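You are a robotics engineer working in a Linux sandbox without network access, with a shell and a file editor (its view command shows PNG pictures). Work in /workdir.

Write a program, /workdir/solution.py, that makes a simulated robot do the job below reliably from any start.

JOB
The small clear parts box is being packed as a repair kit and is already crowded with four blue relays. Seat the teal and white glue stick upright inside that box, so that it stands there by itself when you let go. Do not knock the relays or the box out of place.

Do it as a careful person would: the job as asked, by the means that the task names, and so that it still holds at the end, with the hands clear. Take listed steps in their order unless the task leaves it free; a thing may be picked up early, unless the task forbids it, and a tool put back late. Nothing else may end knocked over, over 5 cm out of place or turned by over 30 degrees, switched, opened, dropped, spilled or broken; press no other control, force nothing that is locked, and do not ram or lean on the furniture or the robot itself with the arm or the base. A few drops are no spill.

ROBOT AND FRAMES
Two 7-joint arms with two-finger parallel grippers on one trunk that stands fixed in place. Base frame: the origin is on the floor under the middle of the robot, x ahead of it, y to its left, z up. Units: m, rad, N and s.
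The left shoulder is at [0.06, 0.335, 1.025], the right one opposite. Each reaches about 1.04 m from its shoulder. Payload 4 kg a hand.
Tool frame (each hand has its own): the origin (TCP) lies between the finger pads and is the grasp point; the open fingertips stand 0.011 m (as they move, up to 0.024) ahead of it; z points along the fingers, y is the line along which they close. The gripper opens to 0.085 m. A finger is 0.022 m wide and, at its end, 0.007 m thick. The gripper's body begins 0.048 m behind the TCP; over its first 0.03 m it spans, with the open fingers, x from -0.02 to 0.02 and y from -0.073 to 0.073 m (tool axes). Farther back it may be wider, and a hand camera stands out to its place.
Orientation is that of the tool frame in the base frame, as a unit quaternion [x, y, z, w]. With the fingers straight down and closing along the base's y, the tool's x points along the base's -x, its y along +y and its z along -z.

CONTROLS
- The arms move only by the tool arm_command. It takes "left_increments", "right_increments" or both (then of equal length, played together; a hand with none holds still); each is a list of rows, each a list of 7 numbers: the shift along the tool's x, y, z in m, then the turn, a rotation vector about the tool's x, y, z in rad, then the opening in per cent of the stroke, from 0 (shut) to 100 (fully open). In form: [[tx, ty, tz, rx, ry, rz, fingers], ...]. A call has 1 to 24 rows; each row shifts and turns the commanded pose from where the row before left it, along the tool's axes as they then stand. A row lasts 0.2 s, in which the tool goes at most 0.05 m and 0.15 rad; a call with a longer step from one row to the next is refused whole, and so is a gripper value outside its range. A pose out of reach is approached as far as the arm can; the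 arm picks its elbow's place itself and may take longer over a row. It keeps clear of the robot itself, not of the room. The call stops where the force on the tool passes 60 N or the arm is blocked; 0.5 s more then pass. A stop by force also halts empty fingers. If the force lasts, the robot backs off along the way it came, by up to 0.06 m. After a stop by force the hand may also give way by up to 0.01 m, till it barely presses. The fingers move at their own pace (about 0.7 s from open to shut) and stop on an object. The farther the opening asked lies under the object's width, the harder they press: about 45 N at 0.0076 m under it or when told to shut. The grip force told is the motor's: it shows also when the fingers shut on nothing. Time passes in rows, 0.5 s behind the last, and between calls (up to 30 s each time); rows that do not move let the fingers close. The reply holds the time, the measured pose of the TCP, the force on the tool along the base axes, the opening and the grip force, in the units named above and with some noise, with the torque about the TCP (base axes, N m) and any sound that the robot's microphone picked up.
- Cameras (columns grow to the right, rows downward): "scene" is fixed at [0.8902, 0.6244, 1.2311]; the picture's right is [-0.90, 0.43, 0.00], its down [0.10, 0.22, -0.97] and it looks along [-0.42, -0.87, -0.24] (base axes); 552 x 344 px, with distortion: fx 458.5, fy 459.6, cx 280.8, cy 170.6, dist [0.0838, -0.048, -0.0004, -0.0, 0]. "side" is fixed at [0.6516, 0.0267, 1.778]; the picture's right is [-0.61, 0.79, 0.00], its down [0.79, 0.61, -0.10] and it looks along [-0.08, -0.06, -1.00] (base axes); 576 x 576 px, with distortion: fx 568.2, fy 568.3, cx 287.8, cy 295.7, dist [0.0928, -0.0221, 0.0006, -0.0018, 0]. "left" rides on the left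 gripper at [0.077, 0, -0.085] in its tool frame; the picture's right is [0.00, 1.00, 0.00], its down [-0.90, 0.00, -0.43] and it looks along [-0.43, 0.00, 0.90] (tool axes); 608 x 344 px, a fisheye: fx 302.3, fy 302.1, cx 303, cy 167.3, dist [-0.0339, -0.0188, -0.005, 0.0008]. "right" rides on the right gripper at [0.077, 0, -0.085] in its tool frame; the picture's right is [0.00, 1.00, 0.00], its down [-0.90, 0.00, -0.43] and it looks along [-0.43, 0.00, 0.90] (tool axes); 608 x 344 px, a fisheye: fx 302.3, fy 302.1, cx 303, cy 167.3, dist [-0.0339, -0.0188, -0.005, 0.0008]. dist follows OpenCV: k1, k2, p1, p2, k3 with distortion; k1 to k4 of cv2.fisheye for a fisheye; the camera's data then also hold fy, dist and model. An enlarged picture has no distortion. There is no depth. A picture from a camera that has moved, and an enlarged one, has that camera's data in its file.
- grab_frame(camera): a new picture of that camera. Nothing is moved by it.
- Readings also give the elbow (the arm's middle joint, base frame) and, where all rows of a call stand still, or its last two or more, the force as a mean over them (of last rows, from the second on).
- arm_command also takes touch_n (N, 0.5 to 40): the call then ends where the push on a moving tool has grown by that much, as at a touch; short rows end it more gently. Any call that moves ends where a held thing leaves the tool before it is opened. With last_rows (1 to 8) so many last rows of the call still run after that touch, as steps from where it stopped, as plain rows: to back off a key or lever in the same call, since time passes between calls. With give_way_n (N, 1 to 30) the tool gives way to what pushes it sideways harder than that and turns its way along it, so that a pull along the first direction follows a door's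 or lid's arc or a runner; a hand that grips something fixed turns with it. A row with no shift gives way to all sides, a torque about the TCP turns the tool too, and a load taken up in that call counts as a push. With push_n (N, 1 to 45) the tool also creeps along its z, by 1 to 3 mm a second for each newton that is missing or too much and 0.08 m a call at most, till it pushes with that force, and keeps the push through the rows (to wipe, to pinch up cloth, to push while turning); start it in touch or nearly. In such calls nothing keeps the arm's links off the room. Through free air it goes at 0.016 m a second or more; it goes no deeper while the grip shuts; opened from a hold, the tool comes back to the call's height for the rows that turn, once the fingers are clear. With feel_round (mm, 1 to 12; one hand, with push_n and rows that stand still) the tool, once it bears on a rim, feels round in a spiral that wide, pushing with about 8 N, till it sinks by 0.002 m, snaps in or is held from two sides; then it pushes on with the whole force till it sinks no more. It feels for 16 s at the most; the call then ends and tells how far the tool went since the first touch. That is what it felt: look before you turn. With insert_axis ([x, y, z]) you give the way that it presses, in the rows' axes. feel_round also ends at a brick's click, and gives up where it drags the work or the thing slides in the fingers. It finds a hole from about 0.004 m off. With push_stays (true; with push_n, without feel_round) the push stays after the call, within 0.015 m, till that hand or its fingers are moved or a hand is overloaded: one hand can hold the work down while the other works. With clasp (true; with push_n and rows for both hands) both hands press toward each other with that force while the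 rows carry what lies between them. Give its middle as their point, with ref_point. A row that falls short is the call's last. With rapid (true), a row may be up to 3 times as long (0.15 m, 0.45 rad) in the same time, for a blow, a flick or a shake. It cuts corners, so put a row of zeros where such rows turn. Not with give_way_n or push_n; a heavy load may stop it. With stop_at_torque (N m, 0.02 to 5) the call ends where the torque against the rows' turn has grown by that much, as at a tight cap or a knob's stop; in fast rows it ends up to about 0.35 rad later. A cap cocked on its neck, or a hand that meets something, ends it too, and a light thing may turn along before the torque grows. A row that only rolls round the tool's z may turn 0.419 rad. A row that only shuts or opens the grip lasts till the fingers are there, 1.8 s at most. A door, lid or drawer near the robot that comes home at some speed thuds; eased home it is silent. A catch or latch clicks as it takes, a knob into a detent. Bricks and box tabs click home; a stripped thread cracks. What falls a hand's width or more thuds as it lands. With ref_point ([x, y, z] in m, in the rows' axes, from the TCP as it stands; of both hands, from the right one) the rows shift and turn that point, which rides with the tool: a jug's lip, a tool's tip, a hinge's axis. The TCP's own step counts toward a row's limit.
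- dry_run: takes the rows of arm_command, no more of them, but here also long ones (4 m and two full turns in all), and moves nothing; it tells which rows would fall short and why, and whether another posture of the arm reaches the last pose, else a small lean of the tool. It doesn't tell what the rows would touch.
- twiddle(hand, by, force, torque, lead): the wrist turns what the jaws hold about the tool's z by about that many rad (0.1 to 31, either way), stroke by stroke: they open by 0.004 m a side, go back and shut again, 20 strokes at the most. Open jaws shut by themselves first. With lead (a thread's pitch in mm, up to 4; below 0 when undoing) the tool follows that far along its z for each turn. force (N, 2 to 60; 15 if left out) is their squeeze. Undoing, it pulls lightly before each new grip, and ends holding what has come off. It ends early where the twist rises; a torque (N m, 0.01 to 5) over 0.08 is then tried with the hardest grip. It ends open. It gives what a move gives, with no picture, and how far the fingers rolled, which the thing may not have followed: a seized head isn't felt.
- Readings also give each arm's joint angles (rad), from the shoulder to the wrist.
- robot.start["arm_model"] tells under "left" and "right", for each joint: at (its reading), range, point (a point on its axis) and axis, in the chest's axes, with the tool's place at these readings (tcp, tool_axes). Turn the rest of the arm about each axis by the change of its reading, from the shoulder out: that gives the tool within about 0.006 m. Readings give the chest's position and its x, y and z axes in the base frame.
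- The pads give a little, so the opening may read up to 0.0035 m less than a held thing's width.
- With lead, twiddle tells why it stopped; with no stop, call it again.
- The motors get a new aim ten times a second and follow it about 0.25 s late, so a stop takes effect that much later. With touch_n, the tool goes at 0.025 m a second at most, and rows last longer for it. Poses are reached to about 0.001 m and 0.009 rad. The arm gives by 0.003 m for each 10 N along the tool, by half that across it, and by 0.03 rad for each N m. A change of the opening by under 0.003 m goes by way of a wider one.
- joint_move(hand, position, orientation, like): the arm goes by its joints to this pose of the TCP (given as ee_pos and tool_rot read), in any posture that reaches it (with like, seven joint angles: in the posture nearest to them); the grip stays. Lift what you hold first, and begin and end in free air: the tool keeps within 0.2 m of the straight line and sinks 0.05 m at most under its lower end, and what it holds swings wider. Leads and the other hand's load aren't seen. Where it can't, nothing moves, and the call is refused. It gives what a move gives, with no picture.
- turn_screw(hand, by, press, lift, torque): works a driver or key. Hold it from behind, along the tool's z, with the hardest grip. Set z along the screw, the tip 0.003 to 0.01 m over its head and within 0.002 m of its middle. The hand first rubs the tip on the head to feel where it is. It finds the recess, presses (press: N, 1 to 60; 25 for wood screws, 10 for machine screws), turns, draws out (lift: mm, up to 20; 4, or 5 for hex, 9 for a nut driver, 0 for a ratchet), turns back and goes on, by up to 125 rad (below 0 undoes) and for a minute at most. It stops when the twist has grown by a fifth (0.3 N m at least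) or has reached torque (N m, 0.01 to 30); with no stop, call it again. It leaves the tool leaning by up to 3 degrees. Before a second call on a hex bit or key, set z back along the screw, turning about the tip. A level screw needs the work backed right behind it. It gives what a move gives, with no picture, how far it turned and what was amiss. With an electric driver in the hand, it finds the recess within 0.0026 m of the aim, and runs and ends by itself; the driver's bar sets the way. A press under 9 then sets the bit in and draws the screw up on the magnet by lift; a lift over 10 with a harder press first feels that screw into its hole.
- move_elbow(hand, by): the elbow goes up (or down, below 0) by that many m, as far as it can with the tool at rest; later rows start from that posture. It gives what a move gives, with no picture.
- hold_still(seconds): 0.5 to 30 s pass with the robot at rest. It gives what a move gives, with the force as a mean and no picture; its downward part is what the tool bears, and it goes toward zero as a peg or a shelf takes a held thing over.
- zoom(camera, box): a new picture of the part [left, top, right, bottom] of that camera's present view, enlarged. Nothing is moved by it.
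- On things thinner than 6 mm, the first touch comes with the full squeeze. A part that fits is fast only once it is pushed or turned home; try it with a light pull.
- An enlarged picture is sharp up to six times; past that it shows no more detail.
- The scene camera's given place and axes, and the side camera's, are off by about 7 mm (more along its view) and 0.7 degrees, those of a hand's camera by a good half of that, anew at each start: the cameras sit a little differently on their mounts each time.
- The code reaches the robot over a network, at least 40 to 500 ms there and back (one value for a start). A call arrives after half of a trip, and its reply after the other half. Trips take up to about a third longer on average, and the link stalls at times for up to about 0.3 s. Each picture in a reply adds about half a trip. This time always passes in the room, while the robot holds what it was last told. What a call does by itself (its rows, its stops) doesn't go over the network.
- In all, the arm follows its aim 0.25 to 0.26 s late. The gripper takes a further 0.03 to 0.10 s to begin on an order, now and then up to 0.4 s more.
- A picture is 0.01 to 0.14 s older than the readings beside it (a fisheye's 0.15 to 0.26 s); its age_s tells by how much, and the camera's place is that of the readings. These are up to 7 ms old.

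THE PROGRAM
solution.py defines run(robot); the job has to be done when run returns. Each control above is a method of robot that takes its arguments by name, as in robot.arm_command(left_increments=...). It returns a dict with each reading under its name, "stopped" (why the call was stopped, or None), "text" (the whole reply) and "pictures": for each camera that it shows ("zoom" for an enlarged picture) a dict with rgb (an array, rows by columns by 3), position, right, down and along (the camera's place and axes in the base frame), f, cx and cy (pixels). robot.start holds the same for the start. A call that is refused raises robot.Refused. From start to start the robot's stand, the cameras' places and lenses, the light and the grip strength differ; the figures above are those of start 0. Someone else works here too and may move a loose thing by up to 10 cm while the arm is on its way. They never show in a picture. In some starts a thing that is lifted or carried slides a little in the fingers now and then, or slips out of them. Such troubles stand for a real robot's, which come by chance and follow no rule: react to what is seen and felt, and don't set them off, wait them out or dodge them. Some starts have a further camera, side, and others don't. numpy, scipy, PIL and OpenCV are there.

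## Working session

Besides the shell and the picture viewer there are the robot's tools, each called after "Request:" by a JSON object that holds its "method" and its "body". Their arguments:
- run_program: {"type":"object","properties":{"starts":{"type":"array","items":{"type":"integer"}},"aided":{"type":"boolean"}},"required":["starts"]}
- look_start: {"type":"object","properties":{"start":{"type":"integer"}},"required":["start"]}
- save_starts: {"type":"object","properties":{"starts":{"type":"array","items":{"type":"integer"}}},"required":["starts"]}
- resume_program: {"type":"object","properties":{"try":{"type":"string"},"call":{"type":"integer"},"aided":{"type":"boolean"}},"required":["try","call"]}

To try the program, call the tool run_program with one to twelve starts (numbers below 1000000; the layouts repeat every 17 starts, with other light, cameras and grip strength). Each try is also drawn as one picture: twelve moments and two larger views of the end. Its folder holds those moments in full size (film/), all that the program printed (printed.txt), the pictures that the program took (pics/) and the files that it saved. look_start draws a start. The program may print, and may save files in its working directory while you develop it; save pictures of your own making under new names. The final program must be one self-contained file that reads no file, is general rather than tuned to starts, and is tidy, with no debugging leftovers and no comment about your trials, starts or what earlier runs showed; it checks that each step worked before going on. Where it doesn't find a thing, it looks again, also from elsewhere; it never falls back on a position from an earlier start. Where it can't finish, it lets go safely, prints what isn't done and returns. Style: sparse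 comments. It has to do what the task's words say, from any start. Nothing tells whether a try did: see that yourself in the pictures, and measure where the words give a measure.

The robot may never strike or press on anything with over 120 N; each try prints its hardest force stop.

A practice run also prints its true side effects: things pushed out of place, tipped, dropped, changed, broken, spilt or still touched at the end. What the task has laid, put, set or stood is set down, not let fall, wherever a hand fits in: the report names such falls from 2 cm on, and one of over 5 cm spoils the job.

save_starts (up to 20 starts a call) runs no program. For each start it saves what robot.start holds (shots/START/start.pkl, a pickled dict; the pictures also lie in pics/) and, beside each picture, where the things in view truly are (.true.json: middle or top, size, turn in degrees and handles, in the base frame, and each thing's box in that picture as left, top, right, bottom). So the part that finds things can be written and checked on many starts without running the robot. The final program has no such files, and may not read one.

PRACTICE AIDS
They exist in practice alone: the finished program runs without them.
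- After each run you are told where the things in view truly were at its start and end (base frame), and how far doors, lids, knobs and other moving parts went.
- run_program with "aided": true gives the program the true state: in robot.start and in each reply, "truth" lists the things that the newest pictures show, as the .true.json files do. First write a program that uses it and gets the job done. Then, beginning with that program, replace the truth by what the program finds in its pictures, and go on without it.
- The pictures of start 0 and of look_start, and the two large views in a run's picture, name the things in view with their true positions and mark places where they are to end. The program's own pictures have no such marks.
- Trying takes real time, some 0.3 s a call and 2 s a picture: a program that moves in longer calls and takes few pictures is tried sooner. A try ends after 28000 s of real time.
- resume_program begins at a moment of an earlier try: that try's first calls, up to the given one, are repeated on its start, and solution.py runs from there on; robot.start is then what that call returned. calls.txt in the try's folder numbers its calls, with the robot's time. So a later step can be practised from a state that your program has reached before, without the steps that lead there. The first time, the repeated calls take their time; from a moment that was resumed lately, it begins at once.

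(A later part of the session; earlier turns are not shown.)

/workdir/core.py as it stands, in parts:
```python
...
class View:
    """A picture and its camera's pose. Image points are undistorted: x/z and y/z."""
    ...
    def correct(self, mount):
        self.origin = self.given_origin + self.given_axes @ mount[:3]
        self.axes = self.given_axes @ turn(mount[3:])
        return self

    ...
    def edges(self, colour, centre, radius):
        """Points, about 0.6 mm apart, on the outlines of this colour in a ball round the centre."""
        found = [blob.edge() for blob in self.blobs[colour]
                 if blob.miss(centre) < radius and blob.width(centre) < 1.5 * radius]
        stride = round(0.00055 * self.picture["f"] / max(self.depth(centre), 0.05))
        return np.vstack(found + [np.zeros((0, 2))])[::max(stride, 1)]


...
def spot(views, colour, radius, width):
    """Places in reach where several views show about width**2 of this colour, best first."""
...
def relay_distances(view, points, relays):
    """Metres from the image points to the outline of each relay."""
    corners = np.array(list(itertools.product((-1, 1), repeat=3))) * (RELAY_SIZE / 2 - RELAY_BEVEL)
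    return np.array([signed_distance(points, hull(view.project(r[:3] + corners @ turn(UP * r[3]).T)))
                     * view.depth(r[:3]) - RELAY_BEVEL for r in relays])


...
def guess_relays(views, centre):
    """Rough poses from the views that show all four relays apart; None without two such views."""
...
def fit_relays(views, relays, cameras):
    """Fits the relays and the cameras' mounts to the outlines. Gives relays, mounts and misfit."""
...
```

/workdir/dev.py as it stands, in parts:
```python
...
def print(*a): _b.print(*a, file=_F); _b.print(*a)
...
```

Request:
{"method": "run_program", "body": {"starts": [30,31,32,33,34,35,36,37,38,39,40,41]}}

```text
start 30: the program ran to its end; ended at 132 s after 98 calls; force stops 0; side effects: none; picture: runs/017_start30/film.png
truly, at the start (base frame, m): glue stick middle [0.7, 0.02, 0.908], turned -90.0 degrees; clear parts box middle [0.82, -0.005, 0.885], turned -70.0 degrees; fn key middle [0.75, -0.211, 0.876], slid to -0.0 (shut 0.0, open 0.001); left ctrl key middle [0.757, -0.229, 0.876], slid to -0.0 (shut 0.0, open 0.001); left alt key middle [0.765, -0.246, 0.876], slid to -0.0 (shut 0.0, open 0.001)
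truly, at the end (base frame, m): glue stick middle [0.819, -0.005, 0.91], turned -96.0 degrees; clear parts box middle [0.819, -0.005, 0.885], turned -70.0 degrees; fn key middle [0.75, -0.211, 0.876], slid to -0.0 (shut 0.0, open 0.001); left ctrl key middle [0.757, -0.229, 0.876], slid to -0.0 (shut 0.0, open 0.001); left alt key middle [0.765, -0.246, 0.876], slid to -0.0 (shut 0.0, open 0.001); left shift key middle [0.771, -0.215, 0.876], slid to -0.0 (shut 0.0, open 0.001); menu key middle [0.773, -0.266, 0.876], slid to -0.0 (shut 0.0, open 0.001); z key middle [0.783, -0.244, 0.876], slid to -0.0 (shut 0.0, open 0.001); caps key middle [0.785, -0.204, 0.876], slid to -0.0 (shut 0.0, open 0.001); x key middle [0.79, -0.261, 0.876], slid to -0.0 (shut 0.0, open 0.001); a key middle [0.795, -0.228, 0.876], slid to -0.0 (shut 0.0, open 0.001); tab key middle [0.8, -0.195, 0.876], slid to -0.0 (shut 0.0, open 0.001); s key middle [0.802, -0.245, 0.876], slid to -0.0 (shut 0.0, open 0.001); c key middle [0.798, -0.278, 0.876], slid to -0.0 (shut 0.0, open 0.001); q key middle [0.809, -0.217, 0.876], slid to -0.0 (shut 0.0, open 0.001); d key middle [0.81, -0.263, 0.876], slid to -0.0 (shut 0.0, open 0.001)
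truly, parts that move: fn key slides from 0 (shut) to 1 (open) mm: -0 at the start, -0 to -0 on the way, -0 at the end; left ctrl key slides from 0 (shut) to 1 (open) mm: -0 at the start, -0 to -0 on the way, -0 at the end; left alt key slides from 0 (shut) to 1 (open) mm: -0 at the start, -0 to -0 on the way, -0 at the end; left shift key slides from 0 (shut) to 1 (open) mm: -0 at the start, -0 to -0 on the way, -0 at the end; menu key slides from 0 (shut) to 1 (open) mm: -0 at the start, -0 to -0 on the way, -0 at the end; z key slides from 0 (shut) to 1 (open) mm: -0 at the start, -0 to -0 on the way, -0 at the end; caps key slides from 0 (shut) to 1 (open) mm: -0 at the start, -0 to -0 on the way, -0 at the end; x key slides from 0 (shut) to 1 (open) mm: -0 at the start, -0 to -0 on the way, -0 at the end
The glue stick stands in the box.

start 31: the program ran to its end; ended at 150 s after 102 calls; force stops 0; side effects: none; picture: runs/017_start31/film.png
truly, at the start (base frame, m): glue stick middle [0.7, 0.02, 0.908], turned -90.0 degrees; clear parts box middle [0.82, -0.005, 0.885], turned -70.0 degrees; fn key middle [0.75, -0.211, 0.876], slid to -0.0 (shut 0.0, open 0.001); left ctrl key middle [0.757, -0.229, 0.876], slid to -0.0 (shut 0.0, open 0.001); left shift key middle [0.771, -0.215, 0.876], slid to -0.0 (shut 0.0, open 0.001); left alt key middle [0.765, -0.246, 0.876], slid to -0.0 (shut 0.0, open 0.001); caps key middle [0.785, -0.204, 0.876], slid to -0.0 (shut 0.0, open 0.001); menu key middle [0.773, -0.266, 0.876], slid to -0.0 (shut 0.0, open 0.001); z key middle [0.783, -0.244, 0.876], slid to -0.0 (shut 0.0, open 0.001); tab key middle [0.8, -0.195, 0.876], slid to -0.0 (shut 0.0, open 0.001); a key middle [0.795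, -0.228, 0.876], slid to -0.0 (shut 0.0, open 0.001); x key middle [0.79, -0.261, 0.876], slid to -0.0 (shut 0.0, open 0.001); backtick key middle [0.814, -0.184, 0.876], slid to -0.0 (shut 0.0, open 0.001); q key middle [0.809, -0.217, 0.876], slid to -0.0 (shut 0.0, open 0.001); s key middle [0.802, -0.245, 0.876], slid to -0.0 (shut 0.0, open 0.001)
truly, at the end (base frame, m): glue stick middle [0.819, -0.004, 0.91], turned -96.0 degrees; clear parts box middle [0.82, -0.005, 0.885], turned -70.0 degrees; fn key middle [0.75, -0.211, 0.876], slid to -0.0 (shut 0.0, open 0.001); left ctrl key middle [0.757, -0.229, 0.876], slid to -0.0 (shut 0.0, open 0.001); left alt key middle [0.765, -0.246, 0.876], slid to -0.0 (shut 0.0, open 0.001); left shift key middle [0.771, -0.215, 0.876], slid to -0.0 (shut 0.0, open 0.001); menu key middle [0.773, -0.266, 0.876], slid to -0.0 (shut 0.0, open 0.001); z key middle [0.783, -0.244, 0.876], slid to -0.0 (shut 0.0, open 0.001); caps key middle [0.785, -0.204, 0.876], slid to -0.0 (shut 0.0, open 0.001); x key middle [0.79, -0.261, 0.876], slid to -0.0 (shut 0.0, open 0.001); a key middle [0.795, -0.228, 0.876], slid to -0.0 (shut 0.0, open 0.001); tab key middle [0.8, -0.195, 0.876], slid to -0.0 (shut 0.0, open 0.001); s key middle [0.802, -0.245, 0.876], slid to -0.0 (shut 0.0, open 0.001); c key middle [0.798, -0.278, 0.876], slid to -0.0 (shut 0.0, open 0.001); q key middle [0.809, -0.217, 0.876], slid to -0.0 (shut 0.0, open 0.001); d key middle [0.81, -0.263, 0.876], slid to -0.0 (shut 0.0, open 0.001)
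truly, parts that move: fn key slides from 0 (shut) to 1 (open) mm: -0 at the start, -0 to -0 on the way, -0 at the end; left ctrl key slides from 0 (shut) to 1 (open) mm: -0 at the start, -0 to -0 on the way, -0 at the end; left shift key slides from 0 (shut) to 1 (open) mm: -0 at the start, -0 to -0 on the way, -0 at the end; left alt key slides from 0 (shut) to 1 (open) mm: -0 at the start, -0 to -0 on the way, -0 at the end; caps key slides from 0 (shut) to 1 (open) mm: -0 at the start, -0 to -0 on the way, -0 at the end; menu key slides from 0 (shut) to 1 (open) mm: -0 at the start, -0 to -0 on the way, -0 at the end; z key slides from 0 (shut) to 1 (open) mm: -0 at the start, -0 to -0 on the way, -0 at the end; tab key slides from 0 (shut) to 1 (open) mm: -0 at the start, -0 to -0 on the way, -0 at the end
The glue stick stands in the box.

start 32: the program ran to its end; ended at 168 s after 98 calls; force stops 0; side effects: none; picture: runs/017_start32/film.png
truly, at the start (base frame, m): glue stick middle [0.7, 0.02, 0.908], turned -90.0 degrees; clear parts box middle [0.82, -0.005, 0.885], turned -70.0 degrees
truly, at the end (base frame, m): glue stick middle [0.818, -0.004, 0.91], turned -96.0 degrees; clear parts box middle [0.82, -0.005, 0.885], turned -70.0 degrees; fn key middle [0.75, -0.211, 0.876], slid to -0.0 (shut 0.0, open 0.001); left ctrl key middle [0.757, -0.229, 0.876], slid to -0.0 (shut 0.0, open 0.001); left alt key middle [0.765, -0.246, 0.876], slid to -0.0 (shut 0.0, open 0.001); left shift key middle [0.771, -0.215, 0.876], slid to -0.0 (shut 0.0, open 0.001); menu key middle [0.773, -0.266, 0.876], slid to -0.0 (shut 0.0, open 0.001); z key middle [0.783, -0.244, 0.876], slid to -0.0 (shut 0.0, open 0.001); caps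 key middle [0.785, -0.204, 0.876], slid to -0.0 (shut 0.0, open 0.001); x key middle [0.79, -0.261, 0.876], slid to -0.0 (shut 0.0, open 0.001); a key middle [0.795, -0.228, 0.876], slid to -0.0 (shut 0.0, open 0.001); tab key middle [0.8, -0.195, 0.876], slid to -0.0 (shut 0.0, open 0.001); s key middle [0.802, -0.245, 0.876], slid to -0.0 (shut 0.0, open 0.001); c key middle [0.798, -0.278, 0.876], slid to -0.0 (shut 0.0, open 0.001); q key middle [0.809, -0.217, 0.876], slid to -0.0 (shut 0.0, open 0.001); d key middle [0.81, -0.263, 0.876], slid to -0.0 (shut 0.0, open 0.001)
truly, parts that move: fn key slides from 0 (shut) to 1 (open) mm: -0 at the start, -0 to -0 on the way, -0 at the end; left ctrl key slides from 0 (shut) to 1 (open) mm: -0 at the start, -0 to -0 on the way, -0 at the end; left alt key slides from 0 (shut) to 1 (open) mm: -0 at the start, -0 to -0 on the way, -0 at the end; left shift key slides from 0 (shut) to 1 (open) mm: -0 at the start, -0 to -0 on the way, -0 at the end; menu key slides from 0 (shut) to 1 (open) mm: -0 at the start, -0 to -0 on the way, -0 at the end; z key slides from 0 (shut) to 1 (open) mm: -0 at the start, -0 to -0 on the way, -0 at the end; caps key slides from 0 (shut) to 1 (open) mm: -0 at the start, -0 to -0 on the way, -0 at the end; x key slides from 0 (shut) to 1 (open) mm: -0 at the start, -0 to -0 on the way, -0 at the end
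The glue stick stands in the box.

start 33: the program ran to its end; ended at 153 s after 102 calls; force stops 0; side effects: none; picture: runs/017_start33/film.png
truly, at the start (base frame, m): glue stick middle [0.7, 0.02, 0.908], turned -90.0 degrees; clear parts box middle [0.82, -0.005, 0.885], turned -70.0 degrees
truly, at the end (base frame, m): glue stick middle [0.817, -0.003, 0.91], turned -96.0 degrees; clear parts box middle [0.82, -0.005, 0.885], turned -70.0 degrees; fn key middle [0.75, -0.211, 0.876], slid to -0.0 (shut 0.0, open 0.001); left ctrl key middle [0.757, -0.228, 0.876], slid to -0.0 (shut 0.0, open 0.001); left alt key middle [0.765, -0.246, 0.876], slid to -0.0 (shut 0.0, open 0.001); left shift key middle [0.771, -0.215, 0.876], slid to -0.0 (shut 0.0, open 0.001); menu key middle [0.773, -0.266, 0.876], slid to -0.0 (shut 0.0, open 0.001); z key middle [0.783, -0.243, 0.876], slid to -0.0 (shut 0.0, open 0.001); caps key middle [0.785, -0.204, 0.876], slid to -0.0 (shut 0.0, open 0.001); x key middle [0.79, -0.261, 0.876], slid to -0.0 (shut 0.0, open 0.001); a key middle [0.795, -0.228, 0.876], slid to -0.0 (shut 0.0, open 0.001); tab key middle [0.8, -0.195, 0.876], slid to -0.0 (shut 0.0, open 0.001); s key middle [0.803, -0.245, 0.876], slid to -0.0 (shut 0.0, open 0.001); c key middle [0.798, -0.278, 0.876], slid to -0.0 (shut 0.0, open 0.001); q key middle [0.809, -0.217, 0.876], slid to -0.0 (shut 0.0, open 0.001); d key middle [0.81, -0.263, 0.876], slid to -0.0 (shut 0.0, open 0.001)
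truly, parts that move: fn key slides from 0 (shut) to 1 (open) mm: -0 at the start, -0 to -0 on the way, -0 at the end; left ctrl key slides from 0 (shut) to 1 (open) mm: -0 at the start, -0 to -0 on the way, -0 at the end; left alt key slides from 0 (shut) to 1 (open) mm: -0 at the start, -0 to -0 on the way, -0 at the end; left shift key slides from 0 (shut) to 1 (open) mm: -0 at the start, -0 to -0 on the way, -0 at the end; menu key slides from 0 (shut) to 1 (open) mm: -0 at the start, -0 to -0 on the way, -0 at the end; z key slides from 0 (shut) to 1 (open) mm: -0 at the start, -0 to -0 on the way, -0 at the end; caps key slides from 0 (shut) to 1 (open) mm: -0 at the start, -0 to -0 on the way, -0 at the end; x key slides from 0 (shut) to 1 (open) mm: -0 at the start, -0 to -0 on the way, -0 at the end
The glue stick stands in the box.

start 34: the program ran to its end; ended at 133 s after 98 calls; force stops 0; side effects: none; picture: runs/017_start34/film.png
truly, at the start (base frame, m): glue stick middle [0.65, 0.02, 0.908], turned -90.0 degrees; clear parts box middle [0.77, -0.005, 0.885], turned -70.0 degrees; fn key middle [0.7, -0.211, 0.876], slid to -0.0 (shut 0.0, open 0.001)
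truly, at the end (base frame, m): glue stick middle [0.768, -0.004, 0.91], turned -97.0 degrees; clear parts box middle [0.77, -0.005, 0.885], turned -70.0 degrees; fn key middle [0.7, -0.211, 0.876], slid to -0.0 (shut 0.0, open 0.001); left ctrl key middle [0.707, -0.229, 0.876], slid to -0.0 (shut 0.0, open 0.001); left alt key middle [0.715, -0.246, 0.876], slid to -0.0 (shut 0.0, open 0.001); left shift key middle [0.721, -0.215, 0.876], slid to -0.0 (shut 0.0, open 0.001); menu key middle [0.723, -0.266, 0.876], slid to -0.0 (shut 0.0, open 0.001); z key middle [0.733, -0.244, 0.876], slid to -0.0 (shut 0.0, open 0.001); caps key middle [0.735, -0.204, 0.876], slid to -0.0 (shut 0.0, open 0.001); a key middle [0.745, -0.228, 0.876], slid to -0.0 (shut 0.0, open 0.001); x key middle [0.74, -0.261, 0.876], slid to -0.0 (shut 0.0, open 0.001); tab key middle [0.75, -0.195, 0.876], slid to -0.0 (shut 0.0, open 0.001); s key middle [0.752, -0.245, 0.876], slid to -0.0 (shut 0.0, open 0.001); c key middle [0.748, -0.278, 0.876], slid to -0.0 (shut 0.0, open 0.001); q key middle [0.759, -0.217, 0.876], slid to -0.0 (shut 0.0, open 0.001); d key middle [0.76, -0.263, 0.876], slid to -0.0 (shut 0.0, open 0.001)
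truly, parts that move: fn key slides from 0 (shut) to 1 (open) mm: -0 at the start, -0 to -0 on the way, -0 at the end; left ctrl key slides from 0 (shut) to 1 (open) mm: -0 at the start, -0 to -0 on the way, -0 at the end; left alt key slides from 0 (shut) to 1 (open) mm: -0 at the start, -0 to -0 on the way, -0 at the end; left shift key slides from 0 (shut) to 1 (open) mm: -0 at the start, -0 to -0 on the way, -0 at the end; menu key slides from 0 (shut) to 1 (open) mm: -0 at the start, -0 to -0 on the way, -0 at the end; z key slides from 0 (shut) to 1 (open) mm: -0 at the start, -0 to -0 on the way, -0 at the end; caps key slides from 0 (shut) to 1 (open) mm: -0 at the start, -0 to -0 on the way, -0 at the end; a key slides from 0 (shut) to 1 (open) mm: -0 at the start, -0 to -0 on the way, -0 at the end
The glue stick stands in the box.

start 35: the program ran to its end; ended at 141 s after 102 calls; force stops 0; side effects: none; picture: runs/017_start35/film.png
truly, at the start (base frame, m): glue stick middle [0.75, 0.02, 0.908], turned -90.0 degrees; clear parts box middle [0.87, -0.005, 0.885], turned -70.0 degrees
truly, at the end (base frame, m): glue stick middle [0.868, -0.004, 0.91], turned -95.0 degrees; clear parts box middle [0.869, -0.005, 0.885], turned -70.0 degrees; fn key middle [0.8, -0.211, 0.876], slid to -0.0 (shut 0.0, open 0.001); left ctrl key middle [0.807, -0.229, 0.876], slid to -0.0 (shut 0.0, open 0.001); left alt key middle [0.815, -0.246, 0.876], slid to -0.0 (shut 0.0, open 0.001); left shift key middle [0.821, -0.215, 0.876], slid to -0.0 (shut 0.0, open 0.001); menu key middle [0.823, -0.266, 0.876], slid to -0.0 (shut 0.0, open 0.001); z key middle [0.833, -0.244, 0.876], slid to -0.0 (shut 0.0, open 0.001); caps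 key middle [0.835, -0.204, 0.876], slid to -0.0 (shut 0.0, open 0.001); x key middle [0.84, -0.261, 0.876], slid to -0.0 (shut 0.0, open 0.001); a key middle [0.845, -0.228, 0.876], slid to -0.0 (shut 0.0, open 0.001); tab key middle [0.85, -0.195, 0.876], slid to -0.0 (shut 0.0, open 0.001); s key middle [0.852, -0.245, 0.876], slid to -0.0 (shut 0.0, open 0.001); c key middle [0.848, -0.278, 0.876], slid to -0.0 (shut 0.0, open 0.001); q key middle [0.859, -0.217, 0.876], slid to -0.0 (shut 0.0, open 0.001); d key middle [0.86, -0.263, 0.876], slid to -0.0 (shut 0.0, open 0.001)
truly, parts that move: fn key slides from 0 (shut) to 1 (open) mm: -0 at the start, -0 to -0 on the way, -0 at the end; left ctrl key slides from 0 (shut) to 1 (open) mm: -0 at the start, -0 to -0 on the way, -0 at the end; left alt key slides from 0 (shut) to 1 (open) mm: -0 at the start, -0 to -0 on the way, -0 at the end; left shift key slides from 0 (shut) to 1 (open) mm: -0 at the start, -0 to -0 on the way, -0 at the end; menu key slides from 0 (shut) to 1 (open) mm: -0 at the start, -0 to -0 on the way, -0 at the end; z key slides from 0 (shut) to 1 (open) mm: -0 at the start, -0 to -0 on the way, -0 at the end; caps key slides from 0 (shut) to 1 (open) mm: -0 at the start, -0 to -0 on the way, -0 at the end; x key slides from 0 (shut) to 1 (open) mm: -0 at the start, -0 to -0 on the way, -0 at the end
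The glue stick stands in the box.

start 36: the program ran to its end; ended at 132 s after 97 calls; force stops 0; side effects: none; picture: runs/017_start36/film.png
truly, at the start (base frame, m): glue stick middle [0.7, 0.02, 0.908], turned -90.0 degrees; clear parts box middle [0.82, -0.005, 0.885], turned -70.0 degrees
truly, at the end (base frame, m): glue stick middle [0.818, -0.004, 0.91], turned -95.0 degrees; clear parts box middle [0.819, -0.005, 0.885], turned -70.0 degrees; fn key middle [0.75, -0.211, 0.876], slid to -0.0 (shut 0.0, open 0.001); left ctrl key middle [0.757, -0.229, 0.876], slid to -0.0 (shut 0.0, open 0.001); left alt key middle [0.765, -0.246, 0.876], slid to -0.0 (shut 0.0, open 0.001); left shift key middle [0.771, -0.215, 0.876], slid to -0.0 (shut 0.0, open 0.001); menu key middle [0.773, -0.266, 0.876], slid to -0.0 (shut 0.0, open 0.001); z key middle [0.783, -0.244, 0.876], slid to -0.0 (shut 0.0, open 0.001); caps key middle [0.785, -0.204, 0.876], slid to -0.0 (shut 0.0, open 0.001); x key middle [0.79, -0.261, 0.876], slid to -0.0 (shut 0.0, open 0.001); a key middle [0.795, -0.228, 0.876], slid to -0.0 (shut 0.0, open 0.001); tab key middle [0.8, -0.195, 0.876], slid to -0.0 (shut 0.0, open 0.001); s key middle [0.802, -0.245, 0.876], slid to -0.0 (shut 0.0, open 0.001); c key middle [0.798, -0.278, 0.876], slid to -0.0 (shut 0.0, open 0.001); q key middle [0.809, -0.217, 0.876], slid to -0.0 (shut 0.0, open 0.001); d key middle [0.81, -0.263, 0.876], slid to -0.0 (shut 0.0, open 0.001)
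truly, parts that move: fn key slides from 0 (shut) to 1 (open) mm: -0 at the start, -0 to -0 on the way, -0 at the end; left ctrl key slides from 0 (shut) to 1 (open) mm: -0 at the start, -0 to -0 on the way, -0 at the end; left alt key slides from 0 (shut) to 1 (open) mm: -0 at the start, -0 to -0 on the way, -0 at the end; left shift key slides from 0 (shut) to 1 (open) mm: -0 at the start, -0 to -0 on the way, -0 at the end; menu key slides from 0 (shut) to 1 (open) mm: -0 at the start, -0 to -0 on the way, -0 at the end; z key slides from 0 (shut) to 1 (open) mm: -0 at the start, -0 to -0 on the way, -0 at the end; caps key slides from 0 (shut) to 1 (open) mm: -0 at the start, -0 to -0 on the way, -0 at the end; x key slides from 0 (shut) to 1 (open) mm: -0 at the start, -0 to -0 on the way, -0 at the end
The glue stick stands in the box.

start 37: the program ran to its end; ended at 140 s after 98 calls; force stops 0; side effects: none; picture: runs/017_start37/film.png
truly, at the start (base frame, m): glue stick middle [0.65, 0.02, 0.908], turned -90.0 degrees; clear parts box middle [0.77, -0.005, 0.885], turned -70.0 degrees
truly, at the end (base frame, m): glue stick middle [0.767, -0.005, 0.91], turned -96.0 degrees; clear parts box middle [0.77, -0.005, 0.885], turned -70.0 degrees; fn key middle [0.7, -0.211, 0.876], slid to -0.0 (shut 0.0, open 0.001); left ctrl key middle [0.707, -0.229, 0.876], slid to -0.0 (shut 0.0, open 0.001); left alt key middle [0.715, -0.246, 0.876], slid to -0.0 (shut 0.0, open 0.001); left shift key middle [0.721, -0.215, 0.876], slid to -0.0 (shut 0.0, open 0.001); menu key middle [0.723, -0.266, 0.876], slid to -0.0 (shut 0.0, open 0.001); z key middle [0.733, -0.244, 0.876], slid to -0.0 (shut 0.0, open 0.001); caps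 key middle [0.735, -0.204, 0.876], slid to -0.0 (shut 0.0, open 0.001); a key middle [0.745, -0.228, 0.876], slid to -0.0 (shut 0.0, open 0.001); x key middle [0.74, -0.261, 0.876], slid to -0.0 (shut 0.0, open 0.001); tab key middle [0.75, -0.195, 0.876], slid to -0.0 (shut 0.0, open 0.001); s key middle [0.752, -0.245, 0.876], slid to -0.0 (shut 0.0, open 0.001); c key middle [0.748, -0.278, 0.876], slid to -0.0 (shut 0.0, open 0.001); q key middle [0.759, -0.217, 0.876], slid to -0.0 (shut 0.0, open 0.001); d key middle [0.76, -0.263, 0.876], slid to -0.0 (shut 0.0, open 0.001)
truly, parts that move: fn key slides from 0 (shut) to 1 (open) mm: -0 at the start, -0 to -0 on the way, -0 at the end; left ctrl key slides from 0 (shut) to 1 (open) mm: -0 at the start, -0 to -0 on the way, -0 at the end; left alt key slides from 0 (shut) to 1 (open) mm: -0 at the start, -0 to -0 on the way, -0 at the end; left shift key slides from 0 (shut) to 1 (open) mm: -0 at the start, -0 to -0 on the way, -0 at the end; menu key slides from 0 (shut) to 1 (open) mm: -0 at the start, -0 to -0 on the way, -0 at the end; z key slides from 0 (shut) to 1 (open) mm: -0 at the start, -0 to -0 on the way, -0 at the end; caps key slides from 0 (shut) to 1 (open) mm: -0 at the start, -0 to -0 on the way, -0 at the end; a key slides from 0 (shut) to 1 (open) mm: -0 at the start, -0 to -0 on the way, -0 at the end
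The glue stick stands in the box.

start 38: the program ran to its end; ended at 148 s after 101 calls; force stops 0; side effects: none; picture: runs/017_start38/film.png
truly, at the start (base frame, m): glue stick middle [0.75, 0.02, 0.908], turned -90.0 degrees; clear parts box middle [0.87, -0.005, 0.885], turned -70.0 degrees
truly, at the end (base frame, m): glue stick middle [0.869, -0.004, 0.91], turned -96.0 degrees; clear parts box middle [0.869, -0.005, 0.885], turned -70.0 degrees; fn key middle [0.8, -0.211, 0.876], slid to -0.0 (shut 0.0, open 0.001); left ctrl key middle [0.807, -0.229, 0.876], slid to -0.0 (shut 0.0, open 0.001); left alt key middle [0.815, -0.246, 0.876], slid to -0.0 (shut 0.0, open 0.001); left shift key middle [0.821, -0.215, 0.876], slid to -0.0 (shut 0.0, open 0.001); menu key middle [0.823, -0.266, 0.876], slid to -0.0 (shut 0.0, open 0.001); z key middle [0.833, -0.244, 0.876], slid to -0.0 (shut 0.0, open 0.001); caps key middle [0.835, -0.204, 0.876], slid to -0.0 (shut 0.0, open 0.001); x key middle [0.84, -0.261, 0.876], slid to -0.0 (shut 0.0, open 0.001); a key middle [0.845, -0.228, 0.876], slid to -0.0 (shut 0.0, open 0.001); tab key middle [0.85, -0.195, 0.876], slid to -0.0 (shut 0.0, open 0.001); s key middle [0.852, -0.245, 0.876], slid to -0.0 (shut 0.0, open 0.001); c key middle [0.848, -0.278, 0.876], slid to -0.0 (shut 0.0, open 0.001); q key middle [0.859, -0.217, 0.876], slid to -0.0 (shut 0.0, open 0.001); d key middle [0.86, -0.263, 0.876], slid to -0.0 (shut 0.0, open 0.001)
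truly, parts that move: fn key slides from 0 (shut) to 1 (open) mm: -0 at the start, -0 to -0 on the way, -0 at the end; left ctrl key slides from 0 (shut) to 1 (open) mm: -0 at the start, -0 to -0 on the way, -0 at the end; left alt key slides from 0 (shut) to 1 (open) mm: -0 at the start, -0 to -0 on the way, -0 at the end; left shift key slides from 0 (shut) to 1 (open) mm: -0 at the start, -0 to -0 on the way, -0 at the end; menu key slides from 0 (shut) to 1 (open) mm: -0 at the start, -0 to -0 on the way, -0 at the end; z key slides from 0 (shut) to 1 (open) mm: -0 at the start, -0 to -0 on the way, -0 at the end; caps key slides from 0 (shut) to 1 (open) mm: -0 at the start, -0 to -0 on the way, -0 at the end; x key slides from 0 (shut) to 1 (open) mm: -0 at the start, -0 to -0 on the way, -0 at the end
The glue stick stands in the box.

start 39: the program ran to its end; ended at 163 s after 98 calls; force stops 0; side effects: none; picture: runs/017_start39/film.png
truly, at the start (base frame, m): glue stick middle [0.7, 0.02, 0.908], turned -90.0 degrees; clear parts box middle [0.82, -0.005, 0.885], turned -70.0 degrees; fn key middle [0.75, -0.211, 0.876], slid to -0.0 (shut 0.0, open 0.001); left ctrl key middle [0.757, -0.229, 0.876], slid to -0.0 (shut 0.0, open 0.001); left alt key middle [0.765, -0.246, 0.876], slid to -0.0 (shut 0.0, open 0.001); left shift key middle [0.771, -0.215, 0.876], slid to -0.0 (shut 0.0, open 0.001); menu key middle [0.773, -0.266, 0.876], slid to -0.0 (shut 0.0, open 0.001)
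truly, at the end (base frame, m): glue stick middle [0.819, -0.004, 0.91], turned -96.0 degrees; clear parts box middle [0.82, -0.005, 0.885], turned -70.0 degrees; fn key middle [0.75, -0.211, 0.876], slid to -0.0 (shut 0.0, open 0.001); left ctrl key middle [0.757, -0.229, 0.876], slid to -0.0 (shut 0.0, open 0.001); left alt key middle [0.765, -0.246, 0.876], slid to -0.0 (shut 0.0, open 0.001); left shift key middle [0.771, -0.215, 0.876], slid to -0.0 (shut 0.0, open 0.001); menu key middle [0.773, -0.266, 0.876], slid to -0.0 (shut 0.0, open 0.001); z key middle [0.783, -0.244, 0.876], slid to -0.0 (shut 0.0, open 0.001); caps key middle [0.785, -0.204, 0.876], slid to -0.0 (shut 0.0, open 0.001); x key middle [0.79, -0.261, 0.876], slid to -0.0 (shut 0.0, open 0.001); a key middle [0.795, -0.228, 0.876], slid to -0.0 (shut 0.0, open 0.001); tab key middle [0.8, -0.195, 0.876], slid to -0.0 (shut 0.0, open 0.001); s key middle [0.802, -0.245, 0.876], slid to -0.0 (shut 0.0, open 0.001); c key middle [0.798, -0.278, 0.876], slid to -0.0 (shut 0.0, open 0.001); q key middle [0.809, -0.217, 0.876], slid to -0.0 (shut 0.0, open 0.001); d key middle [0.81, -0.263, 0.876], slid to -0.0 (shut 0.0, open 0.001)
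truly, parts that move: fn key slides from 0 (shut) to 1 (open) mm: -0 at the start, -0 to -0 on the way, -0 at the end; left ctrl key slides from 0 (shut) to 1 (open) mm: -0 at the start, -0 to -0 on the way, -0 at the end; left alt key slides from 0 (shut) to 1 (open) mm: -0 at the start, -0 to -0 on the way, -0 at the end; left shift key slides from 0 (shut) to 1 (open) mm: -0 at the start, -0 to -0 on the way, -0 at the end; menu key slides from 0 (shut) to 1 (open) mm: -0 at the start, -0 to -0 on the way, -0 at the end; z key slides from 0 (shut) to 1 (open) mm: -0 at the start, -0 to -0 on the way, -0 at the end; caps key slides from 0 (shut) to 1 (open) mm: -0 at the start, -0 to -0 on the way, -0 at the end; x key slides from 0 (shut) to 1 (open) mm: -0 at the start, -0 to -0 on the way, -0 at the end
The glue stick stands in the box.

start 40: the program ran to its end; ended at 154 s after 98 calls; force stops 0; side effects: none; picture: runs/017_start40/film.png
truly, at the start (base frame, m): glue stick middle [0.65, 0.02, 0.908], turned -90.0 degrees; clear parts box middle [0.77, -0.005, 0.885], turned -70.0 degrees
truly, at the end (base frame, m): glue stick middle [0.768, -0.004, 0.91], turned -98.0 degrees; clear parts box middle [0.77, -0.005, 0.885], turned -70.0 degrees; fn key middle [0.7, -0.211, 0.876], slid to -0.0 (shut 0.0, open 0.001); left ctrl key middle [0.707, -0.228, 0.876], slid to -0.0 (shut 0.0, open 0.001); left alt key middle [0.715, -0.246, 0.876], slid to -0.0 (shut 0.0, open 0.001); left shift key middle [0.721, -0.215, 0.876], slid to -0.0 (shut 0.0, open 0.001); menu key middle [0.723, -0.266, 0.876], slid to -0.0 (shut 0.0, open 0.001); z key middle [0.733, -0.243, 0.876], slid to -0.0 (shut 0.0, open 0.001); caps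 key middle [0.735, -0.204, 0.876], slid to -0.0 (shut 0.0, open 0.001); a key middle [0.745, -0.228, 0.876], slid to -0.0 (shut 0.0, open 0.001); x key middle [0.74, -0.261, 0.876], slid to -0.0 (shut 0.0, open 0.001); tab key middle [0.75, -0.195, 0.876], slid to -0.0 (shut 0.0, open 0.001); s key middle [0.753, -0.245, 0.876], slid to -0.0 (shut 0.0, open 0.001); c key middle [0.748, -0.278, 0.876], slid to -0.0 (shut 0.0, open 0.001); q key middle [0.759, -0.217, 0.876], slid to -0.0 (shut 0.0, open 0.001); d key middle [0.76, -0.263, 0.876], slid to -0.0 (shut 0.0, open 0.001)
truly, parts that move: fn key slides from 0 (shut) to 1 (open) mm: -0 at the start, -0 to -0 on the way, -0 at the end; left ctrl key slides from 0 (shut) to 1 (open) mm: -0 at the start, -0 to -0 on the way, -0 at the end; left alt key slides from 0 (shut) to 1 (open) mm: -0 at the start, -0 to -0 on the way, -0 at the end; left shift key slides from 0 (shut) to 1 (open) mm: -0 at the start, -0 to -0 on the way, -0 at the end; menu key slides from 0 (shut) to 1 (open) mm: -0 at the start, -0 to -0 on the way, -0 at the end; z key slides from 0 (shut) to 1 (open) mm: -0 at the start, -0 to -0 on the way, -0 at the end; caps key slides from 0 (shut) to 1 (open) mm: -0 at the start, -0 to -0 on the way, -0 at the end; a key slides from 0 (shut) to 1 (open) mm: -0 at the start, -0 to -0 on the way, -0 at the end
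The glue stick stands in the box.

start 41: the program ran to its end; ended at 156 s after 97 calls; force stops 0; side effects: none; picture: runs/017_start41/film.png
truly, at the start (base frame, m): glue stick middle [0.75, 0.02, 0.908], turned -90.0 degrees; clear parts box middle [0.87, -0.005, 0.885], turned -70.0 degrees; fn key middle [0.8, -0.211, 0.876], slid to -0.0 (shut 0.0, open 0.001); left ctrl key middle [0.807, -0.229, 0.876], slid to -0.0 (shut 0.0, open 0.001)
truly, at the end (base frame, m): glue stick middle [0.867, -0.005, 0.91], turned -95.0 degrees; clear parts box middle [0.869, -0.005, 0.885], turned -70.0 degrees; fn key middle [0.8, -0.211, 0.876], slid to -0.0 (shut 0.0, open 0.001); left ctrl key middle [0.807, -0.229, 0.876], slid to -0.0 (shut 0.0, open 0.001); left alt key middle [0.815, -0.246, 0.876], slid to -0.0 (shut 0.0, open 0.001); left shift key middle [0.821, -0.215, 0.876], slid to -0.0 (shut 0.0, open 0.001); menu key middle [0.823, -0.266, 0.876], slid to -0.0 (shut 0.0, open 0.001); z key middle [0.833, -0.244, 0.876], slid to -0.0 (shut 0.0, open 0.001); caps key middle [0.835, -0.204, 0.876], slid to -0.0 (shut 0.0, open 0.001); x key middle [0.84, -0.261, 0.876], slid to -0.0 (shut 0.0, open 0.001); a key middle [0.845, -0.228, 0.876], slid to -0.0 (shut 0.0, open 0.001); tab key middle [0.85, -0.195, 0.876], slid to -0.0 (shut 0.0, open 0.001); s key middle [0.852, -0.245, 0.876], slid to -0.0 (shut 0.0, open 0.001); c key middle [0.848, -0.278, 0.876], slid to -0.0 (shut 0.0, open 0.001); q key middle [0.859, -0.217, 0.876], slid to -0.0 (shut 0.0, open 0.001); d key middle [0.86, -0.263, 0.876], slid to -0.0 (shut 0.0, open 0.001)
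truly, parts that move: fn key slides from 0 (shut) to 1 (open) mm: -0 at the start, -0 to -0 on the way, -0 at the end; left ctrl key slides from 0 (shut) to 1 (open) mm: -0 at the start, -0 to -0 on the way, -0 at the end; left alt key slides from 0 (shut) to 1 (open) mm: -0 at the start, -0 to -0 on the way, -0 at the end; left shift key slides from 0 (shut) to 1 (open) mm: -0 at the start, -0 to -0 on the way, -0 at the end; menu key slides from 0 (shut) to 1 (open) mm: -0 at the start, -0 to -0 on the way, -0 at the end; z key slides from 0 (shut) to 1 (open) mm: -0 at the start, -0 to -0 on the way, -0 at the end; caps key slides from 0 (shut) to 1 (open) mm: -0 at the start, -0 to -0 on the way, -0 at the end; x key slides from 0 (shut) to 1 (open) mm: -0 at the start, -0 to -0 on the way, -0 at the end
The glue stick stands in the box.
```

View /workdir/runs/017_start35/film.png

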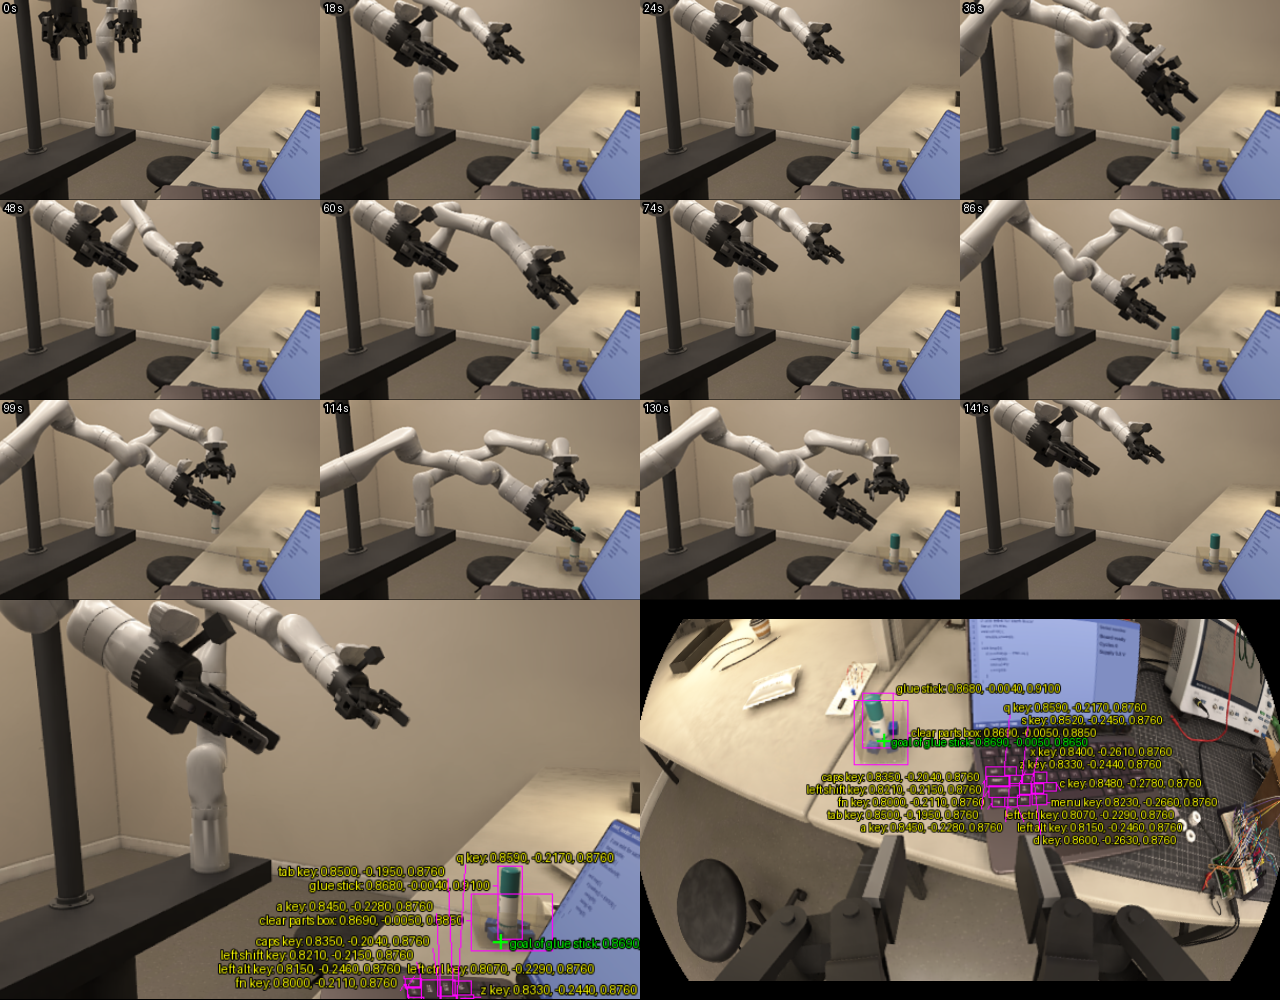

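```bash
cd /workdir && ls runs/017_start35 runs/017_start35/pics runs/017_start35/film; cat runs/017_start35/calls.txt | cut -c1-160 | tail -45; for s in 30 31 32 33 34 35 36 37 38 39 40 41; do echo -n "$s: "; grep -c . runs/017_start$s/calls.txt; cat runs/017_start$s/printed.txt; done
```

```text
runs/017_start35:
calls.txt
film
film.png
pics
printed.txt
solution.py

runs/017_start35/film:
00_0s.png
01_18s.png
02_24s.png
03_36s.png
04_48s.png
05_60s.png
06_74s.png
07_86s.png
08_99s.png
09_114s.png
10_130s.png
11_141s.png

runs/017_start35/pics:
000_left.json
000_left.png
000_right.json
000_right.png
000_scene.json
000_scene.png
000_side.json
000_side.png
016_scene.json
016_scene.png
017_side.json
017_side.png
018_right.json
018_right.png
019_left.json
019_left.png
020_zoom.json
020_zoom.png
021_zoom.json
021_zoom.png
024_zoom.json
024_zoom.png
028_zoom.json
028_zoom.png
032_zoom.json
032_zoom.png
035_zoom.json
035_zoom.png
041_zoom.json
041_zoom.png
045_zoom.json
045_zoom.png
049_zoom.json
049_zoom.png
053_zoom.json
053_zoom.png
056_zoom.json
056_zoom.png
063_scene.json
063_scene.png
064_side.json
064_side.png
065_right.json
065_right.png
066_left.json
066_left.png
067_zoom.json
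067_zoom.png
068_zoom.json
068_zoom.png
074_zoom.json
074_zoom.png
075_zoom.json
075_zoom.png
079_zoom.json
079_zoom.png
083_zoom.json
083_zoom.png
095_zoom.json
095_zoom.png
096_zoom.json
096_zoom.png
100_zoom.json
100_zoom.png
101_zoom.json
101_zoom.png
104_zoom.json
104_zoom.png
105_zoom.json
105_zoom.png
109_zoom.json
109_zoom.png
110_zoom.json
110_zoom.png
116_zoom.json
116_zoom.png
117_zoom.json
117_zoom.png
58 78.3 s arm_command
59 79.7 s hold_still
60 82.4 s arm_command
61 83.8 s hold_still
62 83.9 s zoom
63 84.0 s zoom
64 86.5 s arm_command
65 87.8 s hold_still
66 87.9 s zoom
67 91.2 s arm_command
68 92.6 s hold_still
69 92.7 s zoom
70 94.2 s arm_command
71 95.6 s hold_still
72 97.5 s arm_command
73 98.9 s hold_still
74 101.3 s arm_command
75 102.7 s hold_still
76 108.1 s arm_command
77 108.9 s arm_command
78 110.3 s hold_still
79 110.4 s zoom
80 110.5 s zoom
81 114.0 s arm_command
82 115.4 s hold_still
83 115.5 s zoom
84 115.7 s zoom
85 117.2 s arm_command
86 118.5 s hold_still
87 118.6 s zoom
88 118.8 s zoom
89 122.4 s arm_command
90 123.8 s hold_still
91 124.1 s zoom
92 124.2 s zoom
93 125.9 s arm_command
94 127.3 s hold_still
95 129.7 s arm_command
96 131.1 s hold_still
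97 131.2 s zoom
98 131.3 s zoom
99 135.0 s arm_command
100 136.4 s hold_still
101 140.0 s arm_command
102 141.4 s hold_still
30: 98
The glue stick stands in the box.
31: 102
The glue stick stands in the box.
32: 98
The glue stick stands in the box.
33: 102
The glue stick stands in the box.
34: 98
The glue stick stands in the box.
35: 102
The glue stick stands in the box.
36: 97
The glue stick stands in the box.
37: 98
The glue stick stands in the box.
38: 101
The glue stick stands in the box.
39: 98
The glue stick stands in the box.
40: 98
The glue stick stands in the box.
41: 97
The glue stick stands in the box.
```

```bash
cd /workdir && cat > sheet.py <<'EOF'
import sys,glob,cv2,numpy as np
rows=[]
for d in sys.argv[1:]:
    z=sorted(glob.glob(d+'/pics/*_zoom.png'))
    tiles=[]
    for f in (z[10],z[-1]):
        im=cv2.imread(f); h,w=im.shape[:2]
        s=210/max(h,w); im=cv2.resize(im,None,fx=s,fy=s,interpolation=cv2.INTER_AREA)
        t=np.zeros((210,210,3),np.uint8); t[:im.shape[0],:im.shape[1]]=im[:210,:210]
        tiles.append(t)
    t=np.hstack(tiles); cv2.putText(t,d.split('_')[-1],(3,14),0,0.5,(0,255,255),1)
    rows.append(t)
while len(rows)%3: rows.append(0*rows[0])
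cv2.imwrite('/tmp/sheet.png',np.vstack([np.hstack(rows[i:i+3]) for i in range(0,len(rows),3)]))
EOF
python3 sheet.py runs/017_start*; cat runs/017_start35/pics/117_zoom.json | head -30
cat > relaycheck.py <<'EOF'
import sys,glob,json,numpy as np
from PIL import Image
import core as c
def load(f,cam):
    j=json.load(open(f[:-4]+'.json')); j['rgb']=np.array(Image.open(f).convert('RGB')); return c.View(j,cam)
for d in sys.argv[1:]:
    z=sorted(glob.glob(d+'/pics/*_zoom.png'))
    cams=['right']*4+['left']*5
    views=[load(f,k) for f,k in zip(z[2:11],cams)]
    centre=c.spot([load(z[0],'right'),load(z[1],'left')],*c.RELAYS_PATCH)[0]
    r=c.guess_relays(views,centre)
    r,m,mis=c.fit_relays(views,r,['right','left'])
    out=[]
    for f,k in ((z[-2],'right'),(z[-1],'left')):
        v=load(f,k).correct(m[k]); p=v.edges('blue',r[:,:3].mean(0),0.055)
        D=c.relay_distances(v,p,r); near=np.abs(D).argmin(0); dd=D[near,np.arange(len(p))]
        out.append([ (round(1000*float(np.percentile(dd[near==i],90)),1) if (near==i).sum()>10 else None) for i in range(4)])
    print(d,'survey misfit %.2f mm'%(1000*mis),'90th pct of outline outside the first pose (mm):',out)
EOF
python3 relaycheck.py runs/017_start*
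```

```text
{"position": [0.799, 0.2035, 1.1365], "right": [-0.9486, -0.3164, -0.0015], "down": [-0.2597, 0.7813, -0.5676], "along": [0.1808, -0.538, -0.8233], "f": 743.2, "cx": 303.8, "cy": 512.7, "age_s": 0.185}runs/017_start30 survey misfit 0.17 mm 90th pct of outline outside the first pose (mm): [[0.1, 0.4, 0.1, -0.2], [0.1, 0.1, 0.2, 0.2]]
runs/017_start31 survey misfit 0.10 mm 90th pct of outline outside the first pose (mm): [[0.3, 0.3, 0.2, -0.3], [0.5, 0.0, 0.4, 0.3]]
runs/017_start32 survey misfit 0.14 mm 90th pct of outline outside the first pose (mm): [[0.4, 0.4, 0.2, -0.3], [0.4, 0.1, 0.1, -0.0]]
runs/017_start33 survey misfit 0.10 mm 90th pct of outline outside the first pose (mm): [[0.3, 0.2, 0.2, -0.3], [0.4, 0.4, 0.5, 0.4]]
runs/017_start34 survey misfit 0.11 mm 90th pct of outline outside the first pose (mm): [[0.1, 0.1, -0.1, -0.0], [0.2, 0.1, 0.2, 0.1]]
runs/017_start35 survey misfit 0.13 mm 90th pct of outline outside the first pose (mm): [[0.5, 0.4, 0.4, -0.1], [0.5, 0.1, 0.3, 0.2]]
runs/017_start36 survey misfit 0.15 mm 90th pct of outline outside the first pose (mm): [[0.6, 0.5, 0.5, -0.1], [0.3, 0.0, 0.2, 0.1]]
runs/017_start37 survey misfit 0.09 mm 90th pct of outline outside the first pose (mm): [[0.6, 0.5, 0.6, -0.2], [0.1, 0.0, 0.2, 0.1]]
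runs/017_start38 survey misfit 0.14 mm 90th pct of outline outside the first pose (mm): [[0.4, 0.5, 0.3, 0.0], [0.9, 0.3, 0.7, 0.8]]
runs/017_start39 survey misfit 0.14 mm 90th pct of outline outside the first pose (mm): [[0.1, 0.2, 0.0, -0.0], [0.3, 0.1, 0.5, 0.4]]
runs/017_start40 survey misfit 0.20 mm 90th pct of outline outside the first pose (mm): [[0.4, 0.4, 0.4, -0.0], [0.7, 0.3, 0.7, 0.6]]
runs/017_start41 survey misfit 0.14 mm 90th pct of outline outside the first pose (mm): [[0.4, 0.3, 0.1, 0.2], [0.6, 0.3, 0.3, 0.4]]
```

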